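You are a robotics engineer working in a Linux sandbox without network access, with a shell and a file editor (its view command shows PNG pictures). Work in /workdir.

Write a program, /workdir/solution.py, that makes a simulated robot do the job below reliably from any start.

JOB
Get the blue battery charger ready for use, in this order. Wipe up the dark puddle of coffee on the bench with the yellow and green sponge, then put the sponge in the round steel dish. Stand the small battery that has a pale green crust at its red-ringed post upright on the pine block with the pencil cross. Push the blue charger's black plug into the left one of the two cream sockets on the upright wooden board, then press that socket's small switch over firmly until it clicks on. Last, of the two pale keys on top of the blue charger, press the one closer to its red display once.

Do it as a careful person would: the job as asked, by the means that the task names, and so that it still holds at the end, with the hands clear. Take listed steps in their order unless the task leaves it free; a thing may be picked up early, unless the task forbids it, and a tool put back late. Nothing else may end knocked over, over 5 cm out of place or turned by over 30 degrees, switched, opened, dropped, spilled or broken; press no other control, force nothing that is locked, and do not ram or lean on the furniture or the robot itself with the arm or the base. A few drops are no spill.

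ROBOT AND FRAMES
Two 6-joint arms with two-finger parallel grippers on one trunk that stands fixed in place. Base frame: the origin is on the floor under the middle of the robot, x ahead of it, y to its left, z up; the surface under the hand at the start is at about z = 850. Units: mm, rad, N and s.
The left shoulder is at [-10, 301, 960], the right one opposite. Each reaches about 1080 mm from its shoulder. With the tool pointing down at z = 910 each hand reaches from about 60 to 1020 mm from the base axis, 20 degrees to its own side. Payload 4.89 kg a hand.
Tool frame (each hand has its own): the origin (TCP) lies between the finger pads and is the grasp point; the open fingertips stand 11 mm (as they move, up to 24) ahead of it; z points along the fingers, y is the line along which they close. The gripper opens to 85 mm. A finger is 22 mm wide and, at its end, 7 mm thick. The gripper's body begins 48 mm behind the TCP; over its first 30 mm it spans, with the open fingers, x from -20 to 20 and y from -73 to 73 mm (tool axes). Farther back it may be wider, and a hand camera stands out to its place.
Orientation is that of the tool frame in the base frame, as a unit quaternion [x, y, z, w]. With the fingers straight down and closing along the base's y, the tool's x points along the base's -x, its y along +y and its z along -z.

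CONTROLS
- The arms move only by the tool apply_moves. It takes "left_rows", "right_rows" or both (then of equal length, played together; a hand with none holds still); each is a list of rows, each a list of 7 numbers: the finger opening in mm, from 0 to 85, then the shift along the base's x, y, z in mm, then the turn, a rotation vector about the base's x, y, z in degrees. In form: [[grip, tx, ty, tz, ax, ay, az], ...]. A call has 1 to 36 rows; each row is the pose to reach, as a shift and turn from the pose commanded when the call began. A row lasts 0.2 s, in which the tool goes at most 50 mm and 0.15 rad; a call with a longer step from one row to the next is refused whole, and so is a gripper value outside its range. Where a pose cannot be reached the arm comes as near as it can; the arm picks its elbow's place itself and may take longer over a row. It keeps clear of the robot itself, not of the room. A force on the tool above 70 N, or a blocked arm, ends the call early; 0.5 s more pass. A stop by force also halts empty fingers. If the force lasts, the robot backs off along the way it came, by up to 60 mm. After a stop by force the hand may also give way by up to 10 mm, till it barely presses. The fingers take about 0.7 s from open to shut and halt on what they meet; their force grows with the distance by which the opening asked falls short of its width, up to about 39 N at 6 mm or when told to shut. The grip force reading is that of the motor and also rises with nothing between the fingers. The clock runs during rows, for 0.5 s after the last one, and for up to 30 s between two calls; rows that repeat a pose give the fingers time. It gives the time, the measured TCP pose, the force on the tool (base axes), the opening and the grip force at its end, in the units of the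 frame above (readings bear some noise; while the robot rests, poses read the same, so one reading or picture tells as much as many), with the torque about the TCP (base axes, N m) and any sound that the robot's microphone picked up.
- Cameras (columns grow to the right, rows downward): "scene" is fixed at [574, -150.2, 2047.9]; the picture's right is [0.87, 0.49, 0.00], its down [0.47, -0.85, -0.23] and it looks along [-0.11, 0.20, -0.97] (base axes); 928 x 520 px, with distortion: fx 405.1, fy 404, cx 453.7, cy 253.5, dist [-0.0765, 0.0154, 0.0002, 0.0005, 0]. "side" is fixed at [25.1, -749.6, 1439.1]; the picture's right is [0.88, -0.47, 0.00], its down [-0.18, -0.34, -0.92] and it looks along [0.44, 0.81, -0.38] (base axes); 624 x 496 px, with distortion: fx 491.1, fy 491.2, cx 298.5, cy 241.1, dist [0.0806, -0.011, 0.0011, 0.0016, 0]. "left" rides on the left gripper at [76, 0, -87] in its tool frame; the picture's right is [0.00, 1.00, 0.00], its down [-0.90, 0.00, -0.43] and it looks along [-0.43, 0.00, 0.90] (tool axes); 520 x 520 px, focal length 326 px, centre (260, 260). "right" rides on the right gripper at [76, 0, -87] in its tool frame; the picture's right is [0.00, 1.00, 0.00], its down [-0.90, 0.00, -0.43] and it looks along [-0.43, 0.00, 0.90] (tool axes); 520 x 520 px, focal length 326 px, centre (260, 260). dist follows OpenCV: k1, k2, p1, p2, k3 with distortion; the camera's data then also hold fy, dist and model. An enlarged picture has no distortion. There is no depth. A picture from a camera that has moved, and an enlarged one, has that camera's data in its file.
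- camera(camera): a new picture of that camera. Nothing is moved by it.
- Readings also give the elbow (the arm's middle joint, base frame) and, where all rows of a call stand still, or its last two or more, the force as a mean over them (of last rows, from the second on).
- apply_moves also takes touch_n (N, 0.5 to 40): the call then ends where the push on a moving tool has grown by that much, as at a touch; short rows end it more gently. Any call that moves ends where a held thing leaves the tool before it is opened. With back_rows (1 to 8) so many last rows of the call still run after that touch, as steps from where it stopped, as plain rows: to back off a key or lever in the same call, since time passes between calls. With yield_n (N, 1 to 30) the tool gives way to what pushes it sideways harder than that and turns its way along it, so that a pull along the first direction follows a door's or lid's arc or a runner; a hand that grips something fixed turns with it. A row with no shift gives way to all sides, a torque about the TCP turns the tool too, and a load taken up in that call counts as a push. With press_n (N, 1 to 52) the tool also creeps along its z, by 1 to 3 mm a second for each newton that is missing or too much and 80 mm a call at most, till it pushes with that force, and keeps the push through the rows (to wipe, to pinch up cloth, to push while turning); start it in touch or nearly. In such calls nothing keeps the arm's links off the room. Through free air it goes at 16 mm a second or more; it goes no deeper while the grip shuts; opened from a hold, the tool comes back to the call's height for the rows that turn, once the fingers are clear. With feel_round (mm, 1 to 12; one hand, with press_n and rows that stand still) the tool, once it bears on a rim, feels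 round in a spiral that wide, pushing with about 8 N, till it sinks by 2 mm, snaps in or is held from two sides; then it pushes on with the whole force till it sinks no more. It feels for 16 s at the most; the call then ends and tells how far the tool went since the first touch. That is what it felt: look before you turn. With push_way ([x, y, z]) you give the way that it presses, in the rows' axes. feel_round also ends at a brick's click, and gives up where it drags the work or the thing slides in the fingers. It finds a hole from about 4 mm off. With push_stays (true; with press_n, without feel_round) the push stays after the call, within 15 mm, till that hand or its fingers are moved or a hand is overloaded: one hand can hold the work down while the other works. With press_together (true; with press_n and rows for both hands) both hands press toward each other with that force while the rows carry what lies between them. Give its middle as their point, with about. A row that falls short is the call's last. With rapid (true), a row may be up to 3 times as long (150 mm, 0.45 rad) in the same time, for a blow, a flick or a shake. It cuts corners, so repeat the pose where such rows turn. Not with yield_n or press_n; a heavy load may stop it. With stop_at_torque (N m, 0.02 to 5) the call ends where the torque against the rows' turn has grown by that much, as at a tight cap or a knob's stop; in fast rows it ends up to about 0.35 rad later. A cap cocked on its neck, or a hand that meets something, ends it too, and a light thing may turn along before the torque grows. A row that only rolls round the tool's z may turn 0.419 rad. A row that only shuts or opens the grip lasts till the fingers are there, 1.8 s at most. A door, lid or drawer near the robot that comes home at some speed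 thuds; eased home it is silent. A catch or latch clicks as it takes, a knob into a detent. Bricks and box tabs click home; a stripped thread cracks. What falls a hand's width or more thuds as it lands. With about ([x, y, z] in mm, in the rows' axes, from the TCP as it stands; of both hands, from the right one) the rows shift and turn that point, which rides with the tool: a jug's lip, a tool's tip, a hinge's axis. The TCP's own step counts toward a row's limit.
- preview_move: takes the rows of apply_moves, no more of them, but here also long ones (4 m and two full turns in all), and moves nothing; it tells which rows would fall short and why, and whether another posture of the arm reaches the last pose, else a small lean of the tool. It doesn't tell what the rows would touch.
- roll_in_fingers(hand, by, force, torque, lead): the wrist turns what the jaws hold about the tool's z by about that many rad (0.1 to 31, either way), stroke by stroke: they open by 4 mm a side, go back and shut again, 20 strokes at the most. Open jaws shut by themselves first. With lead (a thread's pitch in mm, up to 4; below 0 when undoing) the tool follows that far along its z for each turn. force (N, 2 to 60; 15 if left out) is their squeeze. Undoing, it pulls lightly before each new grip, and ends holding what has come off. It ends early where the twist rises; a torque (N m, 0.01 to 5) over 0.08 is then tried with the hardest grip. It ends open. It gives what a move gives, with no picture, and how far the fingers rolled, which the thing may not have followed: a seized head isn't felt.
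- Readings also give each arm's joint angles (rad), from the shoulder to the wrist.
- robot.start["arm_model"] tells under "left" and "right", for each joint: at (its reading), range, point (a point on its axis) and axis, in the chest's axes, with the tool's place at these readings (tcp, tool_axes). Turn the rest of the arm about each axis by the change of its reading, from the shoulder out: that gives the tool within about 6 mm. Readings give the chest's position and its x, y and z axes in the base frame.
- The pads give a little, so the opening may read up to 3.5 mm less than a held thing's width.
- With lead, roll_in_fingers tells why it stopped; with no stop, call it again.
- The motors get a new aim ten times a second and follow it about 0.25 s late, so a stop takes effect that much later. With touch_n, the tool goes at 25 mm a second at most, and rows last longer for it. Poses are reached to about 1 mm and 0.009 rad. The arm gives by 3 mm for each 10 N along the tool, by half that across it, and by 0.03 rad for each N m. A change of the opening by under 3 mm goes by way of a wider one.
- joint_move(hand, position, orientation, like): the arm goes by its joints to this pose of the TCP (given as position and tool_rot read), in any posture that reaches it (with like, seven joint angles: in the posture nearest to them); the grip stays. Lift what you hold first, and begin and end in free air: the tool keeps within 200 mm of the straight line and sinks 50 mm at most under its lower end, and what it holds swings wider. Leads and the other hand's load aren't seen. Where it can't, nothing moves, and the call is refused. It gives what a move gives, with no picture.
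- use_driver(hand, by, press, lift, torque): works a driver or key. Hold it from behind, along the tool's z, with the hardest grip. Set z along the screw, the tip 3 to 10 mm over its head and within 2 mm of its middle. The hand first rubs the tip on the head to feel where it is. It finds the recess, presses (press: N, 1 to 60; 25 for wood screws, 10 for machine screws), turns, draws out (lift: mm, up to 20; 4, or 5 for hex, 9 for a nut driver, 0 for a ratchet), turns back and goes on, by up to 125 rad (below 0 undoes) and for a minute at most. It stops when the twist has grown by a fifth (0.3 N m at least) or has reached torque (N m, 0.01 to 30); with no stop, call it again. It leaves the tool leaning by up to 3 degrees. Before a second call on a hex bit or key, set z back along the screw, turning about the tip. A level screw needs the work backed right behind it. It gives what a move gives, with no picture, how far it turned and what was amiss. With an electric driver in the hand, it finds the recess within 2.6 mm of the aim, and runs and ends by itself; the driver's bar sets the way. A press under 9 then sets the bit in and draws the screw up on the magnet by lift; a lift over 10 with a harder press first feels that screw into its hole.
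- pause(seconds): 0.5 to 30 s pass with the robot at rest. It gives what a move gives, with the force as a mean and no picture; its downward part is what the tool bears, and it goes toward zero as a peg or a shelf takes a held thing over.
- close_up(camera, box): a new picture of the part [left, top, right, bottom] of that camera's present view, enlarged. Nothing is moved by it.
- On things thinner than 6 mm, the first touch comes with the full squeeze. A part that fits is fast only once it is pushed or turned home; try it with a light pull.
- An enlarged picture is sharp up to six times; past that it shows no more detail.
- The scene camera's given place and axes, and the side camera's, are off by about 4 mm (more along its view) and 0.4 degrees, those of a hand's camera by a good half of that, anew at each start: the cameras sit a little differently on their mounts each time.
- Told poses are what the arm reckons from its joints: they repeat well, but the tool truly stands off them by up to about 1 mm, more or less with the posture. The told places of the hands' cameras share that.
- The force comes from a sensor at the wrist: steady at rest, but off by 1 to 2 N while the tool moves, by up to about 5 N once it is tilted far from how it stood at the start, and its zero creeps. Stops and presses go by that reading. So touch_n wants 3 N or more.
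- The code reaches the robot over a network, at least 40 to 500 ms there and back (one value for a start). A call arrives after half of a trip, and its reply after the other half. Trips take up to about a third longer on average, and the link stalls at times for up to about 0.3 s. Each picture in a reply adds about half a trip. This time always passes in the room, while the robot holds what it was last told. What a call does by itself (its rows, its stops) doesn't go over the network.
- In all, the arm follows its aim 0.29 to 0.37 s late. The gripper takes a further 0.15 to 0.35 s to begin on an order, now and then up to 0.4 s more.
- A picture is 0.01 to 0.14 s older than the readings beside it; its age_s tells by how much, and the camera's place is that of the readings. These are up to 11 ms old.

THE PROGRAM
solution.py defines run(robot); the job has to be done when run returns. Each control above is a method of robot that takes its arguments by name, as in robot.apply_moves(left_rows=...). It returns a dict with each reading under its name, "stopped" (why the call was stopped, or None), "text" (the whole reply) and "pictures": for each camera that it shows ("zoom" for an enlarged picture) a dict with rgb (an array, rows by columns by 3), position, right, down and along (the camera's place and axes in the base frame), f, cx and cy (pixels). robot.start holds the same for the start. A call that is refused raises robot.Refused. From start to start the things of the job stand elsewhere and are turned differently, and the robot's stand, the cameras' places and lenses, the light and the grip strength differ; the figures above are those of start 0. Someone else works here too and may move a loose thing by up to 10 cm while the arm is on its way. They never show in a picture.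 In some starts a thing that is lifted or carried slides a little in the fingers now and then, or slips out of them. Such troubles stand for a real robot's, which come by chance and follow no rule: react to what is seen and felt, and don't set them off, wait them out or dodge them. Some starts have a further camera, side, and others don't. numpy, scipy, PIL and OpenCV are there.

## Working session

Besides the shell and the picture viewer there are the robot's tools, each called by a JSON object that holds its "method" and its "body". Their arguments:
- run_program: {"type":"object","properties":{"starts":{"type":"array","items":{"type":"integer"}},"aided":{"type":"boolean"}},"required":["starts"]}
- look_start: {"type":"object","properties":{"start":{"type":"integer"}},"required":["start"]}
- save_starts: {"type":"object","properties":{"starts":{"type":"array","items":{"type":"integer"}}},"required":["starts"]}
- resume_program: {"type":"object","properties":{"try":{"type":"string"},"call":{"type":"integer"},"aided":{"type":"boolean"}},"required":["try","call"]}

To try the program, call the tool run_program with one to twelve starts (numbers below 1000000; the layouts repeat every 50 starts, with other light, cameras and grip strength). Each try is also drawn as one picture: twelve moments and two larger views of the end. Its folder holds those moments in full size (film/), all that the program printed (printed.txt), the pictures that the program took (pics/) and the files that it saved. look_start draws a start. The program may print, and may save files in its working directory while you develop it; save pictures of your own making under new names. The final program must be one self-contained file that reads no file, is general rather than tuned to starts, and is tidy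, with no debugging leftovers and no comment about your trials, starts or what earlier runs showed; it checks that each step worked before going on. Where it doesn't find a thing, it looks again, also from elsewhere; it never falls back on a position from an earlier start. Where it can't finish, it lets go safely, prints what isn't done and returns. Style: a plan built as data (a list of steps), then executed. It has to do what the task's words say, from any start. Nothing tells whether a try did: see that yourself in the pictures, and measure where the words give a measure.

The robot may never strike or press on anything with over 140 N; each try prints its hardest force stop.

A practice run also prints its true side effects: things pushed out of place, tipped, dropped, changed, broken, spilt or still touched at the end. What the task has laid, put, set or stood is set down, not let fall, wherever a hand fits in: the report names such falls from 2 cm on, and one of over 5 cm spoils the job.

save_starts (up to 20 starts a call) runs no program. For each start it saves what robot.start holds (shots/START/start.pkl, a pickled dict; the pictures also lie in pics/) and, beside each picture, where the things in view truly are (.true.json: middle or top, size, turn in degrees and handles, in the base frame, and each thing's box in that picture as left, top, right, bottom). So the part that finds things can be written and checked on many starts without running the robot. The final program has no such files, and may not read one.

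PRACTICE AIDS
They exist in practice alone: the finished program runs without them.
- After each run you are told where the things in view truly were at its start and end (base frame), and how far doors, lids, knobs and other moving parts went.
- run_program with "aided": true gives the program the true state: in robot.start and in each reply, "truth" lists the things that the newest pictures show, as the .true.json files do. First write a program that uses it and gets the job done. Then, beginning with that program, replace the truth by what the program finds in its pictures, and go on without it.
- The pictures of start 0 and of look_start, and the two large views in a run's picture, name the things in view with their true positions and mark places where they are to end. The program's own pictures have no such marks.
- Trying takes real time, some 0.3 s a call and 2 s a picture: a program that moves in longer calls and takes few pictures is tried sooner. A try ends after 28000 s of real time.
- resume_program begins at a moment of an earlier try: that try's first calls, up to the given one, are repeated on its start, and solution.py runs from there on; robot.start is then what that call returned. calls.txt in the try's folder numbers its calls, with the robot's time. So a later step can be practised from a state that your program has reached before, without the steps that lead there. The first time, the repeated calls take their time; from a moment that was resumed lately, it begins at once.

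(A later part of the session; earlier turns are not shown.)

View /workdir/v/a.png

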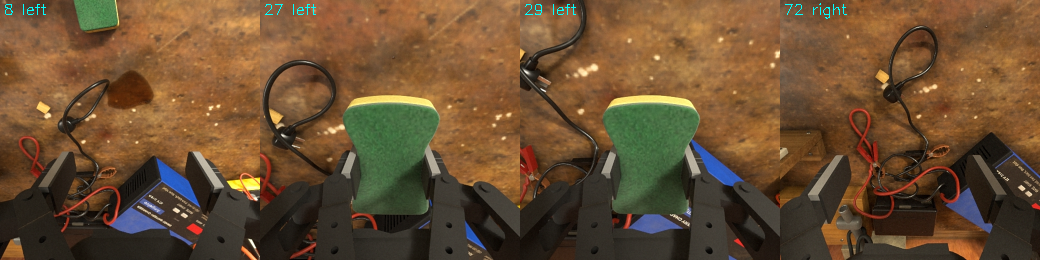

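```bash
cd /workdir && wc -l src/* && cat build.sh && cat src/i_power.py
```

```text
   246 src/a_core.py
   220 src/b_view.py
   229 src/c_find.py
   166 src/d_plug.py
   115 src/e_fixed.py
   166 src/f_room.py
   256 src/g_job.py
   224 src/h_steps.py
   421 src/i_power.py
    37 src/z_run.py
  2080 total
#!/bin/bash
# usage: build.sh [extra dev files]
cd /workdir; cat src/[a-z]_*.py "$@" > solution.py; python3 -m py_compile solution.py && wc -l solution.py


# ---------------------------------------------------------------- the plug, the switch and the key

PINS_DOWN = np.diag([1.0, -1.0, -1.0])
PLUG_BALLS = np.array([(0, 0, -12.7, 20), (0, 0, 8, 14), (28, 0, -12.7, 8)], float)
BODY_WIDTH, SLEEVE_WIDTH = 35.5, 11.0
BODY_OPENING, SLEEVE_OPENING = 54.0, 32.0
PLUG_LOOKOUTS = ((-120, 210), (-120, 30), (-120, 370), (-280, 120), (-280, 330), (0, 240))      # from the socket


def body_grasp(lean, spin, flip, beyond):
    """Tool pose in the plug's frame: across its body from behind, leaning away from the sleeve, the tips beyond its face."""
    tips = Pose([4, 0, beyond - 11 * math.sin(math.radians(lean))], turn("y", lean) @ turn("z", flip))
    return Pose(R=turn("z", spin)) @ tips.backed(tip_reach(BODY_WIDTH))


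def sleeve_grasp(lean, roll, flip):
    """Tool pose in the plug's frame: across the sleeve, leaning toward the lead."""
    along = 20.5 + 8 * math.sin(math.radians(lean)) + 11 * math.cos(math.radians(lean))
    R = turn("x", roll) @ turn("y", -lean) @ turn("z", flip)
    return Pose(PLUG_MIDDLE + [along, 0, 0], R).backed(tip_reach(SLEEVE_WIDTH) - 8)


BODY_GRASPS = [(0.3 * abs(lean - 40) + 0.25 * abs(spin) + 2 * (3.5 - beyond), body_grasp(lean, spin, flip, beyond))
               for beyond in (3.5, 0.0) for lean in (40, 33, 48, 55) for spin in (0, 15, -15, 30, -30) for flip in (0, 180)]


def slant_of(pose):
    return angle_between(pose.R[:, 2], -UP)


def hands_gap(left, right):
    """The gap between both hands at a hand-over, their fingers counting as a little thinner."""
    def balls(pose, opening):
        return placed(pose, np.vstack([finger_balls(opening) - [0, 0, 0, 4], HAND_BALLS]))
    return ball_gap(balls(left, SLEEVE_OPENING), balls(right, BODY_OPENING))


class Job(Chores):
    """The plug, the switch and the key."""

    socket_measured = plug_left_in = key_pressed = False
    keys = first_shown = None
    tries_in_hand = key_tried = 0

    def resting_poses(self, name):
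        poses = super().resting_poses(name)
        if name == "plug":
            place, way = poses[0].p, heading(poses[0].R[:, 0])
            poses += [Pose(place, turn("z", way + swing) @ turn("y", pitch) @ PINS_DOWN)
                      for pitch in (0, -25, 25) for swing in (0, 45, -45, 90, -90)]
        return poses

    def view_along(self, hand, point, way, radius, distance=250.0):
        """An enlarged view of a point, from the free place that looks most nearly along a way."""
        def direction(angles):
            return turn("z", angles[0]) @ turn("y", -angles[1]) @ -UP
        angles = sorted(((azimuth, slant) for azimuth in range(-150, 151, 15) for slant in (10, 23, 36, 48, 60, 72, 82)),
                        key=lambda pair: angle_between(direction(pair), way))
        poses = (camera_pose(point, *pair, distance + further) for pair in angles for further in (0, 70))
        self.room.travel_to_any(hand, (pose for pose in poses if self.room.in_sight(pose, point, ("plug", "sockets"))), 22.0)
        return close_picture(self.rig, hand, point, radius)

    def measure_socket(self):
        """Finds the left socket's slots from two places, and makes sure that its neighbour is on its right."""
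        for distance in (210, 260, 320):
            rough, views = self.known["sockets"], [[], []]
            for side in (55, -55):
                pose = camera_pose(rough.p + [0, side, -10], 0, 72, distance)
                self.make_way("right", pose)
                self.room.travel("right", pose)
                views[0].append(close_picture(self.rig, "right", rough.p, 55))
                views[1].append(picture(self.rig, "right"))
            slots = [find_slots(view, rough) for view in views[0]]
            pair = find_sockets(views[1][1], (rough.p, 130))
            if pair and all(point is not None for point in slots):
                point, miss = crossing(views[0], slots)
                if miss < 1.5 and np.linalg.norm(point - pair[1].p) < 40:
                    self.known["sockets"], self.socket_measured = Pose(point, FACING), True
                    return
            self.search(["sockets"])
        raise Trouble("could not make out the socket's slots")

    def measure_lying_plug(self):
        """The full pose of the plug on the bench, looked for before the sockets first and then farther afield."""
        socket, refuted = self.known["sockets"].p, []
        places = [self.known.pop("plug").p] if "plug" in self.known else []
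        for place in places + [socket + [x, y, 0] for x, y in PLUG_LOOKOUTS]:
            try:
                self.room.travel_to_any("right", hovering([*place[:2], BENCH], 270))
            except Trouble:
                continue
            sightings = find_plugs(self.look("right"), (place, 190))
            for _, near in sorted(sightings, key=lambda found: found[0] * (-1.0 if found[1][0] < socket[0] else -0.6))[:2]:
                if any(np.linalg.norm(near - other) < 25 for other in refuted):
                    continue
                self.known["plug"] = Pose(near - 9 * UP, DOWN)
                try:
                    views = [self.view_along("right", near, vec(*way), 62) for way in ((0.3, 1, -1), (1, 0, -1.2), (0.3, -1, -1))]
                    self.known["plug"], score = PlugFit(views).best(plug_guesses(views, near))
                except Trouble:
                    score = 0.0
                if score > 0.56:
                    return self.known["plug"]
                refuted.append(near)
                del self.known["plug"]
        raise Trouble("could not find the plug")

    def measure_held_plug(self, hand):
        """Measures how the plug sits in a hand, with that hand's camera and two views from the other's."""
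        name, inside, width = self.held[hand]
        tool = self.rig.pose(hand)
        plug = tool @ inside
        middle = plug(vec(4, 0, -6))
        if hand == "right":
            ways = [vec(1, -0.9, -0.15), vec(0.55, -1, -0.15), vec(0, -1, -0.4)]
            views = [self.view_along("left", middle + [14, 0, 0], way, 60) for way in ways]
        else:
            views = [self.view_along("right", middle, way, 48) for way in (vec(1, 0.15, -0.5), vec(0.1, 1, -0.75))]
        views.append(close_picture(self.rig, hand, middle, 48))
        self.check_hold(hand)
        pivot = tool(vec(0, 0, tip_reach(width) - 8))
        about = Pose(pivot, tool.R)
        guesses = [about @ Pose(R=turn("y", angle)) @ about.inv() @ plug for angle in (0, 12, -12, 25, -25)]
        if hand == "left":
            guesses += [guess @ Pose(PLUG_MIDDLE, turn("x", roll)) @ Pose(-PLUG_MIDDLE)
                        for guess in guesses[:3] for roll in (20, -20, 45, -45)]
        fit = PlugFit(views, finger_parts(tool, width), [2.0] * (len(views) - 1) + [0.4])
        plug, score = fit.best(guesses)
        if score < 0.5:
            plug, score = fit.best([guess.shifted(shift) for guess in guesses[:5] for shift in np.r_[7 * tool.R.T[::2], -7 * tool.R.T[::2]]])
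        if score < 0.45:
            raise Trouble(f"could not make out how the plug sits in the {hand} hand")
        inside = tool.inv() @ plug
        self.held[hand], self.load[hand] = (name, inside, width), (name, placed(inside, PLUG_BALLS))
        for view, offset in zip(views, fit.offsets):
            view.at -= offset[:2] @ view.axes[:2]
        return plug, views

    def slots_by_plug(self, views):
        """The socket's frame, set right by views whose errors the plug in them has shown."""
        socket = self.known["sockets"]
        weight, pull = np.diag(vec(1.5, 0.6, 1.2) ** -2), np.zeros(3)
        for view in views:
            point = find_slots(view, socket)
            if point is not None and np.linalg.norm(point - socket.p) < 9:
                ray = unit(point - view.at)
                across = (np.eye(3) - np.outer(ray, ray)) / 0.35 ** 2
                weight, pull = weight + across, pull + across @ (point - socket.p)
        return socket.shifted(np.linalg.solve(weight, pull))

    def fits_socket(self, grasp, short=6.0):
        """Whether a hand that holds the plug like this can bring it to so many mm short of home."""
        home = self.known["sockets"].backed(short) @ grasp
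        body = self.room.body("right", home, BODY_OPENING)
        return (body is not None and slant_of(home) < 70 and self.room.things_gap(body[1], ("plug",)) > 6
                and self.room.things_gap(body[0], ("plug",)) > -2
                and self.room.gap("right", self.known["sockets"].backed(80) @ grasp, ("plug", "arm"), BODY_WIDTH) > 10)

    def approach_gap(self, hand, pose, opening, ignore=("plug", "arm")):
        return min(self.room.gap(hand, pose.backed(back), ignore, opening) for back in (0, 35, 75))

    def direct_grasp(self, plug):
        """A grasp of the lying plug with which the right hand can also push it in, or None."""
        options = []
        for cost, grasp in BODY_GRASPS:
            pose = plug @ grasp
            if slant_of(pose) < 58 and self.approach_gap("right", pose, BODY_OPENING) > 10 and self.fits_socket(grasp):
                arm, home = self.rig.arms["right"], self.known["sockets"] @ grasp
                swing = abs(arm.solve(pose)["yaw"] - arm.solve(home)["yaw"])
                if swing < 215:
                    options.append((cost + 0.06 * swing + 0.1 * slant_of(pose), len(options), grasp))
        return min(options)[2] if options else None

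    def lifting_grasp(self, plug):
        """A grasp of the lying plug's sleeve, for the left hand, that leaves room for the right one."""
        partners = [grasp for cost, grasp in BODY_GRASPS if cost < 5 and self.fits_socket(grasp)]
        options = []
        for lean in (40, 30, 20, 10):
            for roll in range(-180, 180, 15):
                for flip in (0, 180):
                    grasp = sleeve_grasp(lean, roll, flip)
                    pose = plug @ grasp
                    if slant_of(pose) < 50:
                        gap = self.approach_gap("left", pose, SLEEVE_OPENING)
                        room = max(hands_gap(grasp, partner) for partner in partners) if gap > 5 else 0
                        meeting = self.meeting(grasp, pose, partners) if room > 9 else None
                        if meeting:
                            options.append((min(gap, 14) + min(room, 14) - 0.1 * slant_of(pose) - 0.05 * meeting[0]
                                            - 0.2 * abs(pose.R[2, 1]) * 57, len(options), grasp))
        if not options:
            raise Trouble("neither hand can get at the plug")
        return max(options)[2]

    def meeting(self, grasp, now, partners):
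        """Where the left hand, which holds the plug by a grasp, can offer it to the right: (cost, its pose), or None."""
        partners = [partner for partner in partners if hands_gap(grasp, partner) > 9][:4]
        arm, options = self.rig.arms["left"], []
        yaw = arm.solve(now)["yaw"]
        for way in range(30, 181, 30):
            for pitch in (-20, 0, 20):
                for roll in range(-100, 101, 20):
                    R = turn("z", way) @ turn("y", pitch) @ turn("x", roll) @ PINS_DOWN
                    for partner in partners:
                        slants = [slant_of(Pose(R=R @ held.R)) for held in (grasp, partner)]
                        if max(slants) < 62:
                            options.append((sum(slants) + max(slants) + 0.3 * abs(way - 100), len(options), R, partner))
        found = []
        for cost, _, R, partner in sorted(options)[:60]:
            for place in ((-85, 235, 25), (-70, 290, 70)):
                plug = Pose(self.known["sockets"].p + place, R)
                left, right = plug @ grasp, plug @ partner
                if (self.room.gap("left", left, ("plug", "arm"), SLEEVE_WIDTH) > 20
                        and self.approach_gap("right", right, BODY_OPENING) > 20
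                        and ball_gap(self.room.body("left", left)[1], self.room.body("right", right)[1]) > 12):
                    found.append((cost + 0.5 * abs(arm.solve(left)["yaw"] - yaw), len(found), left))
                    break
            if len(found) == 4:
                break
        return min(found)[::2] if found else None

    def grasp_plug(self, hand, plug, grasp, opening, widths, blockers=()):
        """Brings the fingers round the plug, with a last look at it on the way, and shuts them."""
        self.room.travel(hand, (plug @ grasp).backed(75), ignore=("plug",))
        shift = plug_shift(close_picture(self.rig, hand, plug(PLUG_MIDDLE), 60), plug, blockers)
        if shift is None or np.linalg.norm(shift) > 7:
            raise Trouble("the plug is no longer where it was")
        self.known["plug"] = plug = plug.shifted(shift)
        self.rig.set_grip(hand, opening)
        self.rig.move(hand, (plug @ grasp).backed(38), mm=15)
        if self.rig.feel(hand, plug @ grasp, 6.0) and np.linalg.norm(self.rig.pose(hand).p - (plug @ grasp).p) > 4:
            self.rig.move(hand, (plug @ grasp).backed(75), mm=15)
            raise Trouble("the fingers met something on their way round the plug")
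        self.close_on(hand, "plug", 0, widths, PLUG_BALLS)

    def take_plug(self):
        self.park("left")
        plug = self.measure_lying_plug()
        grasp = self.direct_grasp(plug)
        if grasp is not None:
            hand = "right"
            self.grasp_plug(hand, plug, grasp, BODY_OPENING, (31, 39))
        else:
            hand, grasp = "left", self.lifting_grasp(plug)
            self.park("right")
            self.grasp_plug(hand, plug, grasp, SLEEVE_OPENING, (6, 16))
        self.rise(hand, 135, pace=14.0)
        self.check_hold(hand)

    def hand_over(self):
        partners = [grasp for cost, grasp in sorted(BODY_GRASPS, key=lambda pair: pair[0]) if self.fits_socket(grasp)]
        for _ in range(3):
            meeting = self.meeting(self.held["left"][1].inv(), self.rig.pose("left"), partners)
            if meeting is None:
                break
            self.make_way("left", meeting[1])
            self.room.travel("left", meeting[1], mm=20, degrees=5)
            plug, _ = self.measure_held_plug("left")
            left = self.rig.pose("left")
            for grasp in partners:
                pose = plug @ grasp
                if (hands_gap(left, pose) > 6 and self.approach_gap("right", pose, BODY_OPENING) > 12
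                        and ball_gap(self.room.body("left", left)[1], self.room.body("right", pose)[1]) > 10):
                    self.grasp_plug("right", plug, grasp, BODY_OPENING, (31, 39), finger_parts(left, self.rig.opening("left")))
                    return
        raise Trouble("the hands cannot meet at the plug")

    def line_up(self):
        """Holds the plug before the slots and measures both; gives the socket's frame as it shows beside the plug."""
        for _ in range(4):
            before = self.held["right"][1]
            if not self.fits_socket(before.inv(), 11.0):
                self.put_back()
                raise Trouble("the plug has turned too far in the fingers")
            stage = self.known["sockets"].backed(46) @ before.inv()
            self.make_way("right", stage)
            self.room.travel("right", stage, mm=20, degrees=5)
            _, views = self.measure_held_plug("right")
            if before.angle_to(self.held["right"][1]) < 4.5:
                return self.slots_by_plug(views[:2])
        raise Trouble("the plug keeps turning in the fingers")

    def ease_pins_in(self, aim):
        """Creeps forward with the plug, feeling round if the pins land beside the slots; gives how deep they went."""
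        inside = self.held["right"][1]

        def depth():
            return PIN_LENGTH + (aim.inv() @ self.rig.pose("right") @ inside).p[2]

        def push(newtons, **search):
            self.rig.play("right", [self.rig.pose("right")] * 10, press_n=newtons, push_way=[1, 0, 0], **search)
        self.rig.move("right", aim.backed(PIN_LENGTH + 5) @ inside.inv(), mm=5)
        free = self.rig.wrench("right")[0]
        for _ in range(10):
            self.rig.play("right", [aim.backed(PIN_LENGTH - depth() - 1.4) @ inside.inv()])
            if depth() > 3 or free - self.rig.wrench("right")[0] > 3:
                break
        if depth() < 3:
            push(16.0, feel_round=1.5 + 0.5 * self.tries_in_hand)
        for newtons in (16.0, 22.0):
            if 2.5 < depth() < 9.5:
                push(newtons)
        return depth()

    def insert_plug(self):
        """Starts the plug in the socket and lets go of it once it is seen to be in."""
        aim = self.line_up()
        inside = self.held["right"][1]
        if self.room.gap("right", aim @ inside.inv(), ("plug", "sockets")) < 8:
            self.park("left")
        self.rig.listen()
        depth = self.ease_pins_in(aim)
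        self.check_hold("right")
        tool, shift = self.rig.pose("right"), None
        if depth > 6:
            view = self.view_along("left", aim(vec(0, 0, -15)), vec(0, -1, -0.4), 55)
            shift = plug_shift(view, tool @ inside, finger_parts(tool, self.rig.opening("right")))
        if not self.rig.heard("snap") and (shift is None or depth + shift[0] < 5):
            self.rig.move("right", tool.shifted([-depth - 25, 0, 0]), mm=5)
            raise Trouble("the pins did not go into the slots")
        self.release("right", BODY_OPENING)
        self.plug_left_in = True
        self.rig.move("right", tool.backed(70), mm=12)

    def push_plug_home(self):
        """Presses on the back of the plug with the shut fingers till it snaps in."""
        socket = self.known["sockets"]
        back = Pose(socket(vec(-3, 0, -25)), turn("y", -60) @ DOWN).backed(tip_reach(0))
        self.park("left")
        self.room.travel("right", back.shifted([-50, 0, 0]), ignore=("plug",))
        self.rig.set_grip("right", 0)
        for newtons in (28.0, 38.0, 48.0):
            self.rig.move("right", back.shifted([-24, 0, 0]), mm=10)
            self.rig.feel("right", back.shifted([16, 0, 0]), newtons, mm=2.0)
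            self.plug_left_in = self.rig.pose("right").p[0] < back.p[0] + 9
            if self.rig.heard("snap") or not self.plug_left_in:
                break
        self.rig.move("right", back.shifted([-50, 0, 0]), mm=15)
        if not self.plug_left_in:
            self.known["plug"] = Pose([socket.p[0] - 80, socket.p[1] + 40, BENCH + 17], DOWN)
            raise Trouble("the plug did not stay in the socket")
        self.known["plug"] = socket
        if not self.rig.heard("snap"):
            shift = plug_shift(self.view_along("left", socket(PLUG_MIDDLE), vec(0, -1, -0.4), 55), socket)
            if shift is None or shift[0] < -3:
                raise Trouble("the plug does not go home")

    def plug_in(self):
        if not self.socket_measured:
            self.measure_socket()
        if self.tries_in_hand >= 3:
            self.put_back()
        if not self.held and not self.plug_left_in:
            self.tries_in_hand = 0
            self.take_plug()
        if self.held:
            self.tries_in_hand += 1
        if "left" in self.held:
            if "right" not in self.held:
                self.hand_over()
            self.release("left", SLEEVE_OPENING)
            self.rig.move("left", self.rig.pose("left").backed(90), mm=15)
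            self.rig.set_grip("left", OPEN)
            self.park("left")
        if "right" in self.held:
            self.insert_plug()
        self.push_plug_home()

    def read_charger(self):
        """The two keys and the lit marks of the display, from a close look with the left hand."""
        for count in range(6):
            if count == 3:
                self.search(["charger"])
            display = self.known["charger"].p
            self.room.travel_to_any("left", hovering(display + [10, -30, 0], 130 + 30 * (count % 3), (0, 50, -50)[count % 3]))
            view = close_picture(self.rig, "left", display, 120)
            keys, marks = find_keys(view, display), display_marks(view, display)
            if keys is not None and marks is not None:
                return keys, marks
        raise Trouble("could not make out the charger's keys and display")

    def switch_on(self):
        socket = self.known["sockets"]

        def tips_at(across, back=0.0):
            return Pose(socket(LEVER_PIVOT + [9, across, -19]), turn("y", -25) @ DOWN).backed(tip_reach(0) + back)
        self.park("left")
        self.room.travel("right", tips_at(30, 70))
        self.rig.set_grip("right", 0)
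        self.rig.move("right", tips_at(30), mm=12)
        self.rig.feel("right", tips_at(-6), 25.0, mm=3.0)
        self.rig.move("right", tips_at(22), mm=10)
        self.rig.move("right", tips_at(22, 70), mm=20)
        self.rig.set_grip("right", OPEN)
        self.park("right")
        self.keys, self.first_shown = self.read_charger()
        if self.first_shown.sum() * MARK_MM ** 2 < 25:
            self.push_plug_home()
            raise Trouble("the charger's display stays dark")

    def press_key(self):
        """Presses the key, unless a press has already been heard or has changed the display."""
        if not self.key_pressed and self.key_tried:
            self.keys, shown = self.read_charger()
            self.key_pressed = marks_differ(shown, self.first_shown)
        if self.key_pressed:
            return
        near, far = self.keys
        top = pointing_down(near, wrap(heading(near - far) - 90, 180)).backed(tip_reach(0))
        self.room.travel("left", top.backed(60))
        self.rig.set_grip("left", 0)
        self.rig.move("left", top.backed(9), mm=12)
        poses = [top.backed(back) for back in np.arange(7.5, -9, -1.5)] + [top.backed(0), top.backed(12), top.backed(25)]
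        self.rig.listen()
        self.rig.play("left", poses, touch_n=7.0 + 4 * self.key_tried, back_rows=3)
        self.key_tried, self.key_pressed = self.key_tried + 1, self.rig.heard("click")
        self.rig.move("left", top.backed(90), mm=25)
        self.rig.set_grip("left", OPEN)
        if not marks_differ(self.read_charger()[1], self.first_shown) and not self.key_pressed:
            raise Trouble("the key did not click and the display is unchanged")
```

```bash
cd /workdir && cat src/a_core.py src/z_run.py dev.py
```

```text
import math

import cv2
import numpy as np
from scipy import ndimage
from scipy.spatial.transform import Rotation

HANDS = ("left", "right")
OTHER = {"left": "right", "right": "left"}
UP = np.array([0.0, 0.0, 1.0])
DOWN = np.diag([-1.0, 1.0, -1.0])            # tool with its fingers straight down
CAMERA_AT = np.array([76.0, 0.0, -87.0])     # hand camera, tool frame
CAMERA_AXES = np.array([[0.0, 1.0, 0.0], [-0.9027, 0.0, -0.4302], [-0.4302, 0.0, 0.9027]])
CAMERA_F, CAMERA_PX = 325.8, 520
OPEN = 85.0


class Trouble(Exception):
    """A step did not work out and should be tried afresh."""


# ---------------------------------------------------------------- geometry

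def vec(*values):
    return np.array(values, float)


def unit(v):
    return v / max(np.linalg.norm(v), 1e-9)


def turn(axis, degrees):
    """Rotation matrix about "x", "y" or "z"."""
    c, s = math.cos(math.radians(degrees)), math.sin(math.radians(degrees))
    return np.array({"x": [[1, 0, 0], [0, c, -s], [0, s, c]],
                     "y": [[c, 0, s], [0, 1, 0], [-s, 0, c]],
                     "z": [[c, -s, 0], [s, c, 0], [0, 0, 1]]}[axis], float)


def wrap(degrees, period=360.0):
    return (degrees + period / 2) % period - period / 2


def heading(v):
    return math.degrees(math.atan2(v[1], v[0]))


def angle_between(a, b):
    return math.degrees(math.acos(np.clip(unit(a) @ unit(b), -1, 1)))


def ring(radius, count=48):
    angles = np.arange(count) * 2 * np.pi / count
    return radius * np.stack([np.cos(angles), np.sin(angles)], 1)


def corners(low, high):
    return np.array([[x, y, z] for x in (low[0], high[0]) for y in (low[1], high[1]) for z in (low[2], high[2])], float)


class Pose:
    """A frame: origin p (mm) and axes R."""

    def __init__(self, p=(0, 0, 0), R=None):
        self.p = np.array(p, float)
        self.R = np.eye(3) if R is None else np.array(R, float)

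    def __matmul__(self, other):
        return Pose(self.p + self.R @ other.p, self.R @ other.R)

    def __call__(self, points):
        return np.asarray(points, float) @ self.R.T + self.p

    def inv(self):
        return Pose(-self.R.T @ self.p, self.R.T)

    def shifted(self, by):
        return Pose(self.p + by, self.R)

    def backed(self, mm):
        """The pose drawn back along its own z."""
        return self.shifted(-mm * self.R[:, 2])

    def nudged(self, delta):
        """The pose shifted (mm) and turned (rad) about its origin, in outer axes."""
        return Pose(self.p + delta[:3], Rotation.from_rotvec(delta[3:6]).as_matrix() @ self.R)

    def angle_to(self, other):
        return math.degrees(math.acos(np.clip((np.trace(self.R.T @ other.R) - 1) / 2, -1, 1)))


def tip_reach(opening):
    """How far the fingertips stand ahead of the TCP at an opening."""
    return float(np.interp(opening, [0, 20, 40, 60, 75, 85], [24.0, 23.8, 22.2, 18.8, 14.7, 11.0]))


# ---------------------------------------------------------------- the arms

class Arm:
    """Closed-form kinematics of one arm in its elbow-up posture."""

    def __init__(self, start, hand):
        model = start["arm_model"][hand]
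        point = np.array(model["point"]) + start["chest position"]
        tcp = np.array(model["tcp"]) + start["chest position"]
        across = np.array(model["axis"][1])
        self.side = 1.0 if hand == "right" else -1.0
        self.base = point[0]
        self.limits = np.degrees(np.delete(model["range"], 2, axis=0))
        self.upper = np.linalg.norm(np.cross(point[3] - point[1], across))
        self.fore = np.linalg.norm(np.cross(point[4] - point[3], across))
        self.offset = (point[5] - point[0]) @ across
        self.wrist = (tcp - point[5]) @ (-self.side * np.array(model["axis"][5]))
        self.hand = (tcp - point[5]) @ np.array(model["tool_axes"])[2]

    def solve(self, pose):
        """Joint angles (degrees) and joint places for a tool pose; None if out of reach."""
        hub = pose.p - self.hand * pose.R[:, 2]
        radial = np.hypot(*(hub - self.base)[:2])
        if radial < abs(self.offset) + 20:
            return None
        swing = heading(hub - self.base) - math.degrees(math.asin(self.offset / radial))
        plane = turn("z", swing)
        m = plane.T @ pose.R @ DOWN
        pitch = math.degrees(math.atan2(m[0, 2], m[2, 2]))
        roll = -math.degrees(math.asin(np.clip(m[1, 2], -1, 1)))
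        twist = math.degrees(math.atan2(m[1, 0], m[1, 1]))
        bend = hub - self.wrist * (plane @ turn("y", pitch))[:, 0]
        ahead, _, above = plane.T @ (bend - self.base)
        span = math.hypot(ahead, above)
        cosine = (span ** 2 - self.upper ** 2 - self.fore ** 2) / (2 * self.upper * self.fore)
        if abs(cosine) > 1:
            return None
        elbow = math.acos(cosine)
        lift = math.atan2(ahead, above) - math.atan2(self.fore * math.sin(elbow), self.upper + self.fore * cosine)
        joints = vec(self.side * swing, math.degrees(lift), math.degrees(elbow), math.degrees(lift + elbow) - pitch,
                     90 - self.side * roll, -self.side * twist)
        knee = self.base + plane @ vec(self.upper * math.sin(lift), 0, self.upper * math.cos(lift))
        return {"joints": joints, "yaw": swing + twist, "elbow": knee, "hub": hub, "bend": bend,
                "forearm_end": bend - self.offset * plane[:, 1], "inward": self.side * plane[:, 1]}

    def reaches(self, pose, margin=4.0):
        """The solution if the pose is comfortably within the joints' ranges."""
        s = self.solve(pose)
        if s is None or abs(s["joints"][4] - 90) > 68 or s["joints"][2] < 15:
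            return None
        inside = (s["joints"] > self.limits[:, 0] + margin) & (s["joints"] < self.limits[:, 1] - margin)
        return s if inside.all() else None

    def between(self, a, b):
        """Function from 0..1 to the poses of a straight move that turns the way the wrist allows."""
        parts = []
        for pose in (a, b):
            m = pose.R @ DOWN
            yaw = math.degrees(math.atan2(m[1, 0] - m[0, 1], m[0, 0] + m[1, 1]))
            s = self.solve(pose)
            if s is not None:
                yaw = s["yaw"] + wrap(yaw - s["yaw"])
            parts.append(np.r_[pose.p, yaw, Rotation.from_matrix(m @ turn("z", -yaw)).as_rotvec()])
        if a.angle_to(b) < 8:
            parts[1][3] = parts[0][3] + wrap(parts[1][3] - parts[0][3])

        def at(t):
            x = parts[0] + t * (parts[1] - parts[0])
            return Pose(x[:3], Rotation.from_rotvec(x[4:]).as_matrix() @ turn("z", x[3]) @ DOWN)
        return at


class Rig:
    """The robot's controls, with the latest readings."""

    def __init__(self, robot):
        self.robot = robot
        self.now = robot.start
        self.arms = {hand: Arm(robot.start, hand) for hand in HANDS}
        self.grip = {hand: OPEN for hand in HANDS}
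        self.camera_error = {hand: np.zeros(3) for hand in HANDS}
        self.sounds = ""

    def call(self, name, **arguments):
        reply = getattr(self.robot, name)(**arguments)
        if "left_position" in reply:
            self.now = reply
            self.sounds += str(reply.get("heard") or "")
        return reply

    def pose(self, hand):
        return Pose(self.now[hand + "_position"], Rotation.from_quat(self.now[hand + "_tool_rot"]).as_matrix())

    def opening(self, hand):
        return self.now[hand + "_opening"]

    def wrench(self, hand):
        """Force (N) and torque (N mm) on the tool."""
        return np.r_[self.now[hand + "_contact_force"], 1000 * np.array(self.now[hand + "_wrist_torque"])]

    def listen(self):
        self.sounds = ""

    def heard(self, sound):
        """Whether that sound has come since the robot began to listen."""
        return sound in self.sounds

    def rows(self, hand, poses):
        here = self.pose(hand)
        return [[float(self.grip[hand]), *map(float, pose.p - here.p),
                 *map(float, Rotation.from_matrix(pose.R @ here.R.T).as_rotvec(degrees=True))] for pose in poses]

    def steps(self, hand, targets, mm, degrees):
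        """Poses, one for each row, along straight moves through the targets."""
        poses, here = [], self.pose(hand)
        for target in targets:
            at = self.arms[hand].between(here, target)
            swept = sum(at(t / 8).angle_to(at((t + 1) / 8)) for t in range(8))
            count = max(1, math.ceil(np.linalg.norm(target.p - here.p) / mm), math.ceil(swept / degrees))
            marks = np.arange(1, count + 1) / count
            if count > 2:
                marks = np.r_[0.4 / count, marks[:-1], 1 - 0.3 / count, 1]
            poses += [at(t) for t in marks]
            here = target
        return poses

    def play(self, hand, poses, **options):
        """Plays the poses as rows; returns why that was stopped, or None."""
        for first in range(0, len(poses), 36):
            stopped = self.call("apply_moves", **{hand + "_rows": self.rows(hand, poses[first:first + 36])}, **options)["stopped"]
            if stopped:
                return stopped
        return None

    def move(self, hand, *targets, mm=40.0, degrees=7.0):
        """A move through free air."""
        stopped = self.play(hand, self.steps(hand, targets, mm, degrees) + [targets[-1]])
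        if stopped:
            raise Trouble(f"the {hand} hand was stopped on its way: {stopped}")
        if np.linalg.norm(self.pose(hand).p - targets[-1].p) > 12 or self.pose(hand).angle_to(targets[-1]) > 4:
            raise Trouble(f"the {hand} hand fell short of its aim")

    def feel(self, hand, target, newtons, mm=4.0):
        """A slow move that ends at a touch; tells whether there was one."""
        return self.play(hand, self.steps(hand, [target], mm, 2.0), touch_n=newtons) is not None

    def set_grip(self, hand, opening):
        self.grip[hand] = float(np.clip(opening, 0, OPEN))
        self.play(hand, [self.pose(hand)] * 3)
        return self.opening(hand)


# ---------------------------------------------------------------- the plan

PLAN = [
    {"what": "find the things on the bench", "do": "look_round", "tries": 2},
    {"what": "wipe up the coffee", "do": "wipe_up_coffee", "tries": 5},
    {"what": "put the sponge in the dish", "do": "stow_sponge", "tries": 5},
    {"what": "stand the battery on the block", "do": "stand_battery", "tries": 8},
    {"what": "push the plug into the left socket", "do": "plug_in", "tries": 12},
    {"what": "switch the socket on", "do": "switch_on", "tries": 3},
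    {"what": "press the key nearer the display", "do": "press_key", "tries": 3},
    {"what": "take the hands clear", "do": "clear_hands", "tries": 2},
]


def attempt(job, step):
    """Carries out one step of the plan, afresh after each trouble; tells whether it worked."""
    for count in range(step["tries"]):
        try:
            if count:
                job.recover()
            getattr(job, step["do"])()
            return True
        except (Trouble, job.rig.robot.Refused) as trouble:
            print(f"Trying to {step['what']}: {trouble}.")
    return False


def run(robot):
    job = Job(robot)
    for index, step in enumerate(PLAN):
        if not attempt(job, step):
            attempt(job, {"what": "let go safely", "do": "let_go", "tries": 2})
            print("Not done: " + "; ".join(later["what"] for later in PLAN[index:]) + ".")
            return
    print("The job is done.")


import pickle, time, sys, traceback, base64
CALLS=[0]; NPIC=[0]; REC={}; VERBOSE=True
_call=Rig.call
def call(self,name,**k):
    r=_call(self,name,**k); CALLS[0]+=1
    who=' < '.join(f.name for f in traceback.extract_stack()[-2:1:-1] if f.name not in('call','play','attempt','run','<module>','_attempt','<listcomp>','g','move','travel'))[:70]
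    if r.get('pictures'):
        cam=list(r['pictures'])[0]; p=dict(r['pictures'][cam]); p['jpg']=cv2.imencode('.png',p.pop('rgb'))[1]
        p['cam']=k['camera']; p['err']=self.camera_error.get(k['camera']); p['who']=who
        p['tool']={h:(self.pose(h).p,self.pose(h).R,self.opening(h)) for h in HANDS}; p['truth']=r.get('truth'); REC[CALLS[0]]=p
        LOG.write(f"{CALLS[0]} pic {k['camera']} {who}\n")
    else:
        h='left' if 'left_rows' in k else 'right'
        ex={a:b for a,b in r.items() if not a.startswith(('left','right','chest')) and a not in('t','text','stopped','truth','pictures') and b}
        opt={a:b for a,b in k.items() if not a.endswith('_rows') or a=='back_rows'}
        LOG.write(f"{CALLS[0]} t{r['t']} {h[0]} {r[h+'_position']} F{r[h+'_contact_force']} T{r[h+'_wrist_torque']} o{r[h+'_opening']}/{r[h+'_finger_force']} {opt or ''} {who} {'STOP '+r['stopped'][:110] if r['stopped'] else ''} {str(ex)[:300] if ex else ''}\n")
        if 'feel_round' in k or 'back_rows' in k or k.get('touch_n',0)>20: LOG.write('   TEXT '+' | '.join(l for l in r['text'].split('\n') if not l.startswith(('left','right','chest')))[:900]+'\n')
    LOG.flush()
    return r
Rig.call=call
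def note(*a): LOG.write('   # '+' '.join(str(np.round(x,2)) if isinstance(x,(float,np.ndarray,np.floating)) else str(x) for x in a)+'\n'); LOG.flush()
_best=PlugFit.best
def best(self,g,keep=4):
    p,s=_best(self,g,keep); note('fit',float(s),self.match(p,self.offsets),p.p,'z',p.R[:,2],'x',p.R[:,0],'vs first guess',p.angle_to(g[0]),p.p-g[0].p,'off',np.abs(self.offsets).max(1))
    REC['fit%d'%CALLS[0]]={'p':p.p,'R':p.R,'off':self.offsets,'blk':self.blockers,'at':[v.at for v in self.views]}
    return p,s
PlugFit.best=best
_print=print
def print(*a): _print(*a); note(*a)
_attempt=attempt
def freeze(o):
    if isinstance(o,Pose): return ('POSE',o.p,o.R)
    if isinstance(o,dict): return {k:freeze(v) for k,v in o.items()}
    if isinstance(o,(list,tuple)): return type(o)(freeze(v) for v in o)
    return o
def thaw(o):
    if isinstance(o,tuple) and len(o)==3 and isinstance(o[0],str) and o[0]=='POSE': return Pose(o[1],o[2])
    if isinstance(o,dict): return {k:thaw(v) for k,v in o.items()}
    if isinstance(o,(list,tuple)): return type(o)(thaw(v) for v in o)
    return o
STATES={}
def dump(job,tag):
    STATES[CALLS[0]]=(tag,pickle.dumps({'job':freeze({k:v for k,v in job.__dict__.items() if k not in('rig','room')}),'t':job.rig.now['t'],'grip':dict(job.rig.grip),'err':job.rig.camera_error,'arms':{h:a.__dict__ for h,a in job.rig.arms.items()}}))
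    pickle.dump(STATES,open('states.pkl','wb')); note('STATE',tag,'call',CALLS[0],'t',job.rig.now['t'])
for _n in('take_plug','hand_over','insert_plug'):
    def _w(f,n):
        def g(self,*a,**k): dump(self,n); return f(self,*a,**k)
        return g
    setattr(Job,_n,_w(getattr(Job,_n),_n))
def attempt(job,step):
    dump(job,step['do'])
    try: ok=_attempt(job,step)
    finally: pickle.dump(REC,open('data.pkl','wb'))
    if step['do']=='look_round': note({k:v.p.round().tolist() for k,v in job.known.items()},job.rig.camera_error)
    return ok
def _noted(f,n):
    def g(*a,**k):
        r=f(*a,**k); note(n,r.p if isinstance(r,Pose) else r); return r
    return g
plug_shift=_noted(plug_shift,'SHIFT'); sponge_slide=_noted(sponge_slide,'SLIDE')
Job.ease_pins_in=_noted(Job.ease_pins_in,'DEPTH'); Job.slots_by_plug=_noted(Job.slots_by_plug,'AIM')
RESUMES=None
_run=run
def run(robot):
    global LOG, Job
    LOG=open('log.txt','w')
    if RESUMES:
        RESUME=min(RESUMES,key=lambda r:abs(r[3]-robot.start['t']))
        st=pickle.loads(base64.b64decode(RESUME[1])); CALLS[0]=RESUME[2]
        def arm_init(self,start,hand): self.__dict__.update(st['arms'][hand])
        Arm.__init__=arm_init
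        init=Job.__init__
        def job_init(self,robot):
            init(self,robot); d=thaw(st['job']); self.known.update(d.pop('known')); self.load.update(d.pop('load')); self.__dict__.update(d)
            self.rig.grip=st['grip']; self.rig.camera_error=st['err']
        Job.__init__=job_init
        names=[s['do'] for s in PLAN]; del PLAN[:names.index(RESUME[0] if RESUME[0] in names else 'plug_in')]
    _run(robot)
```

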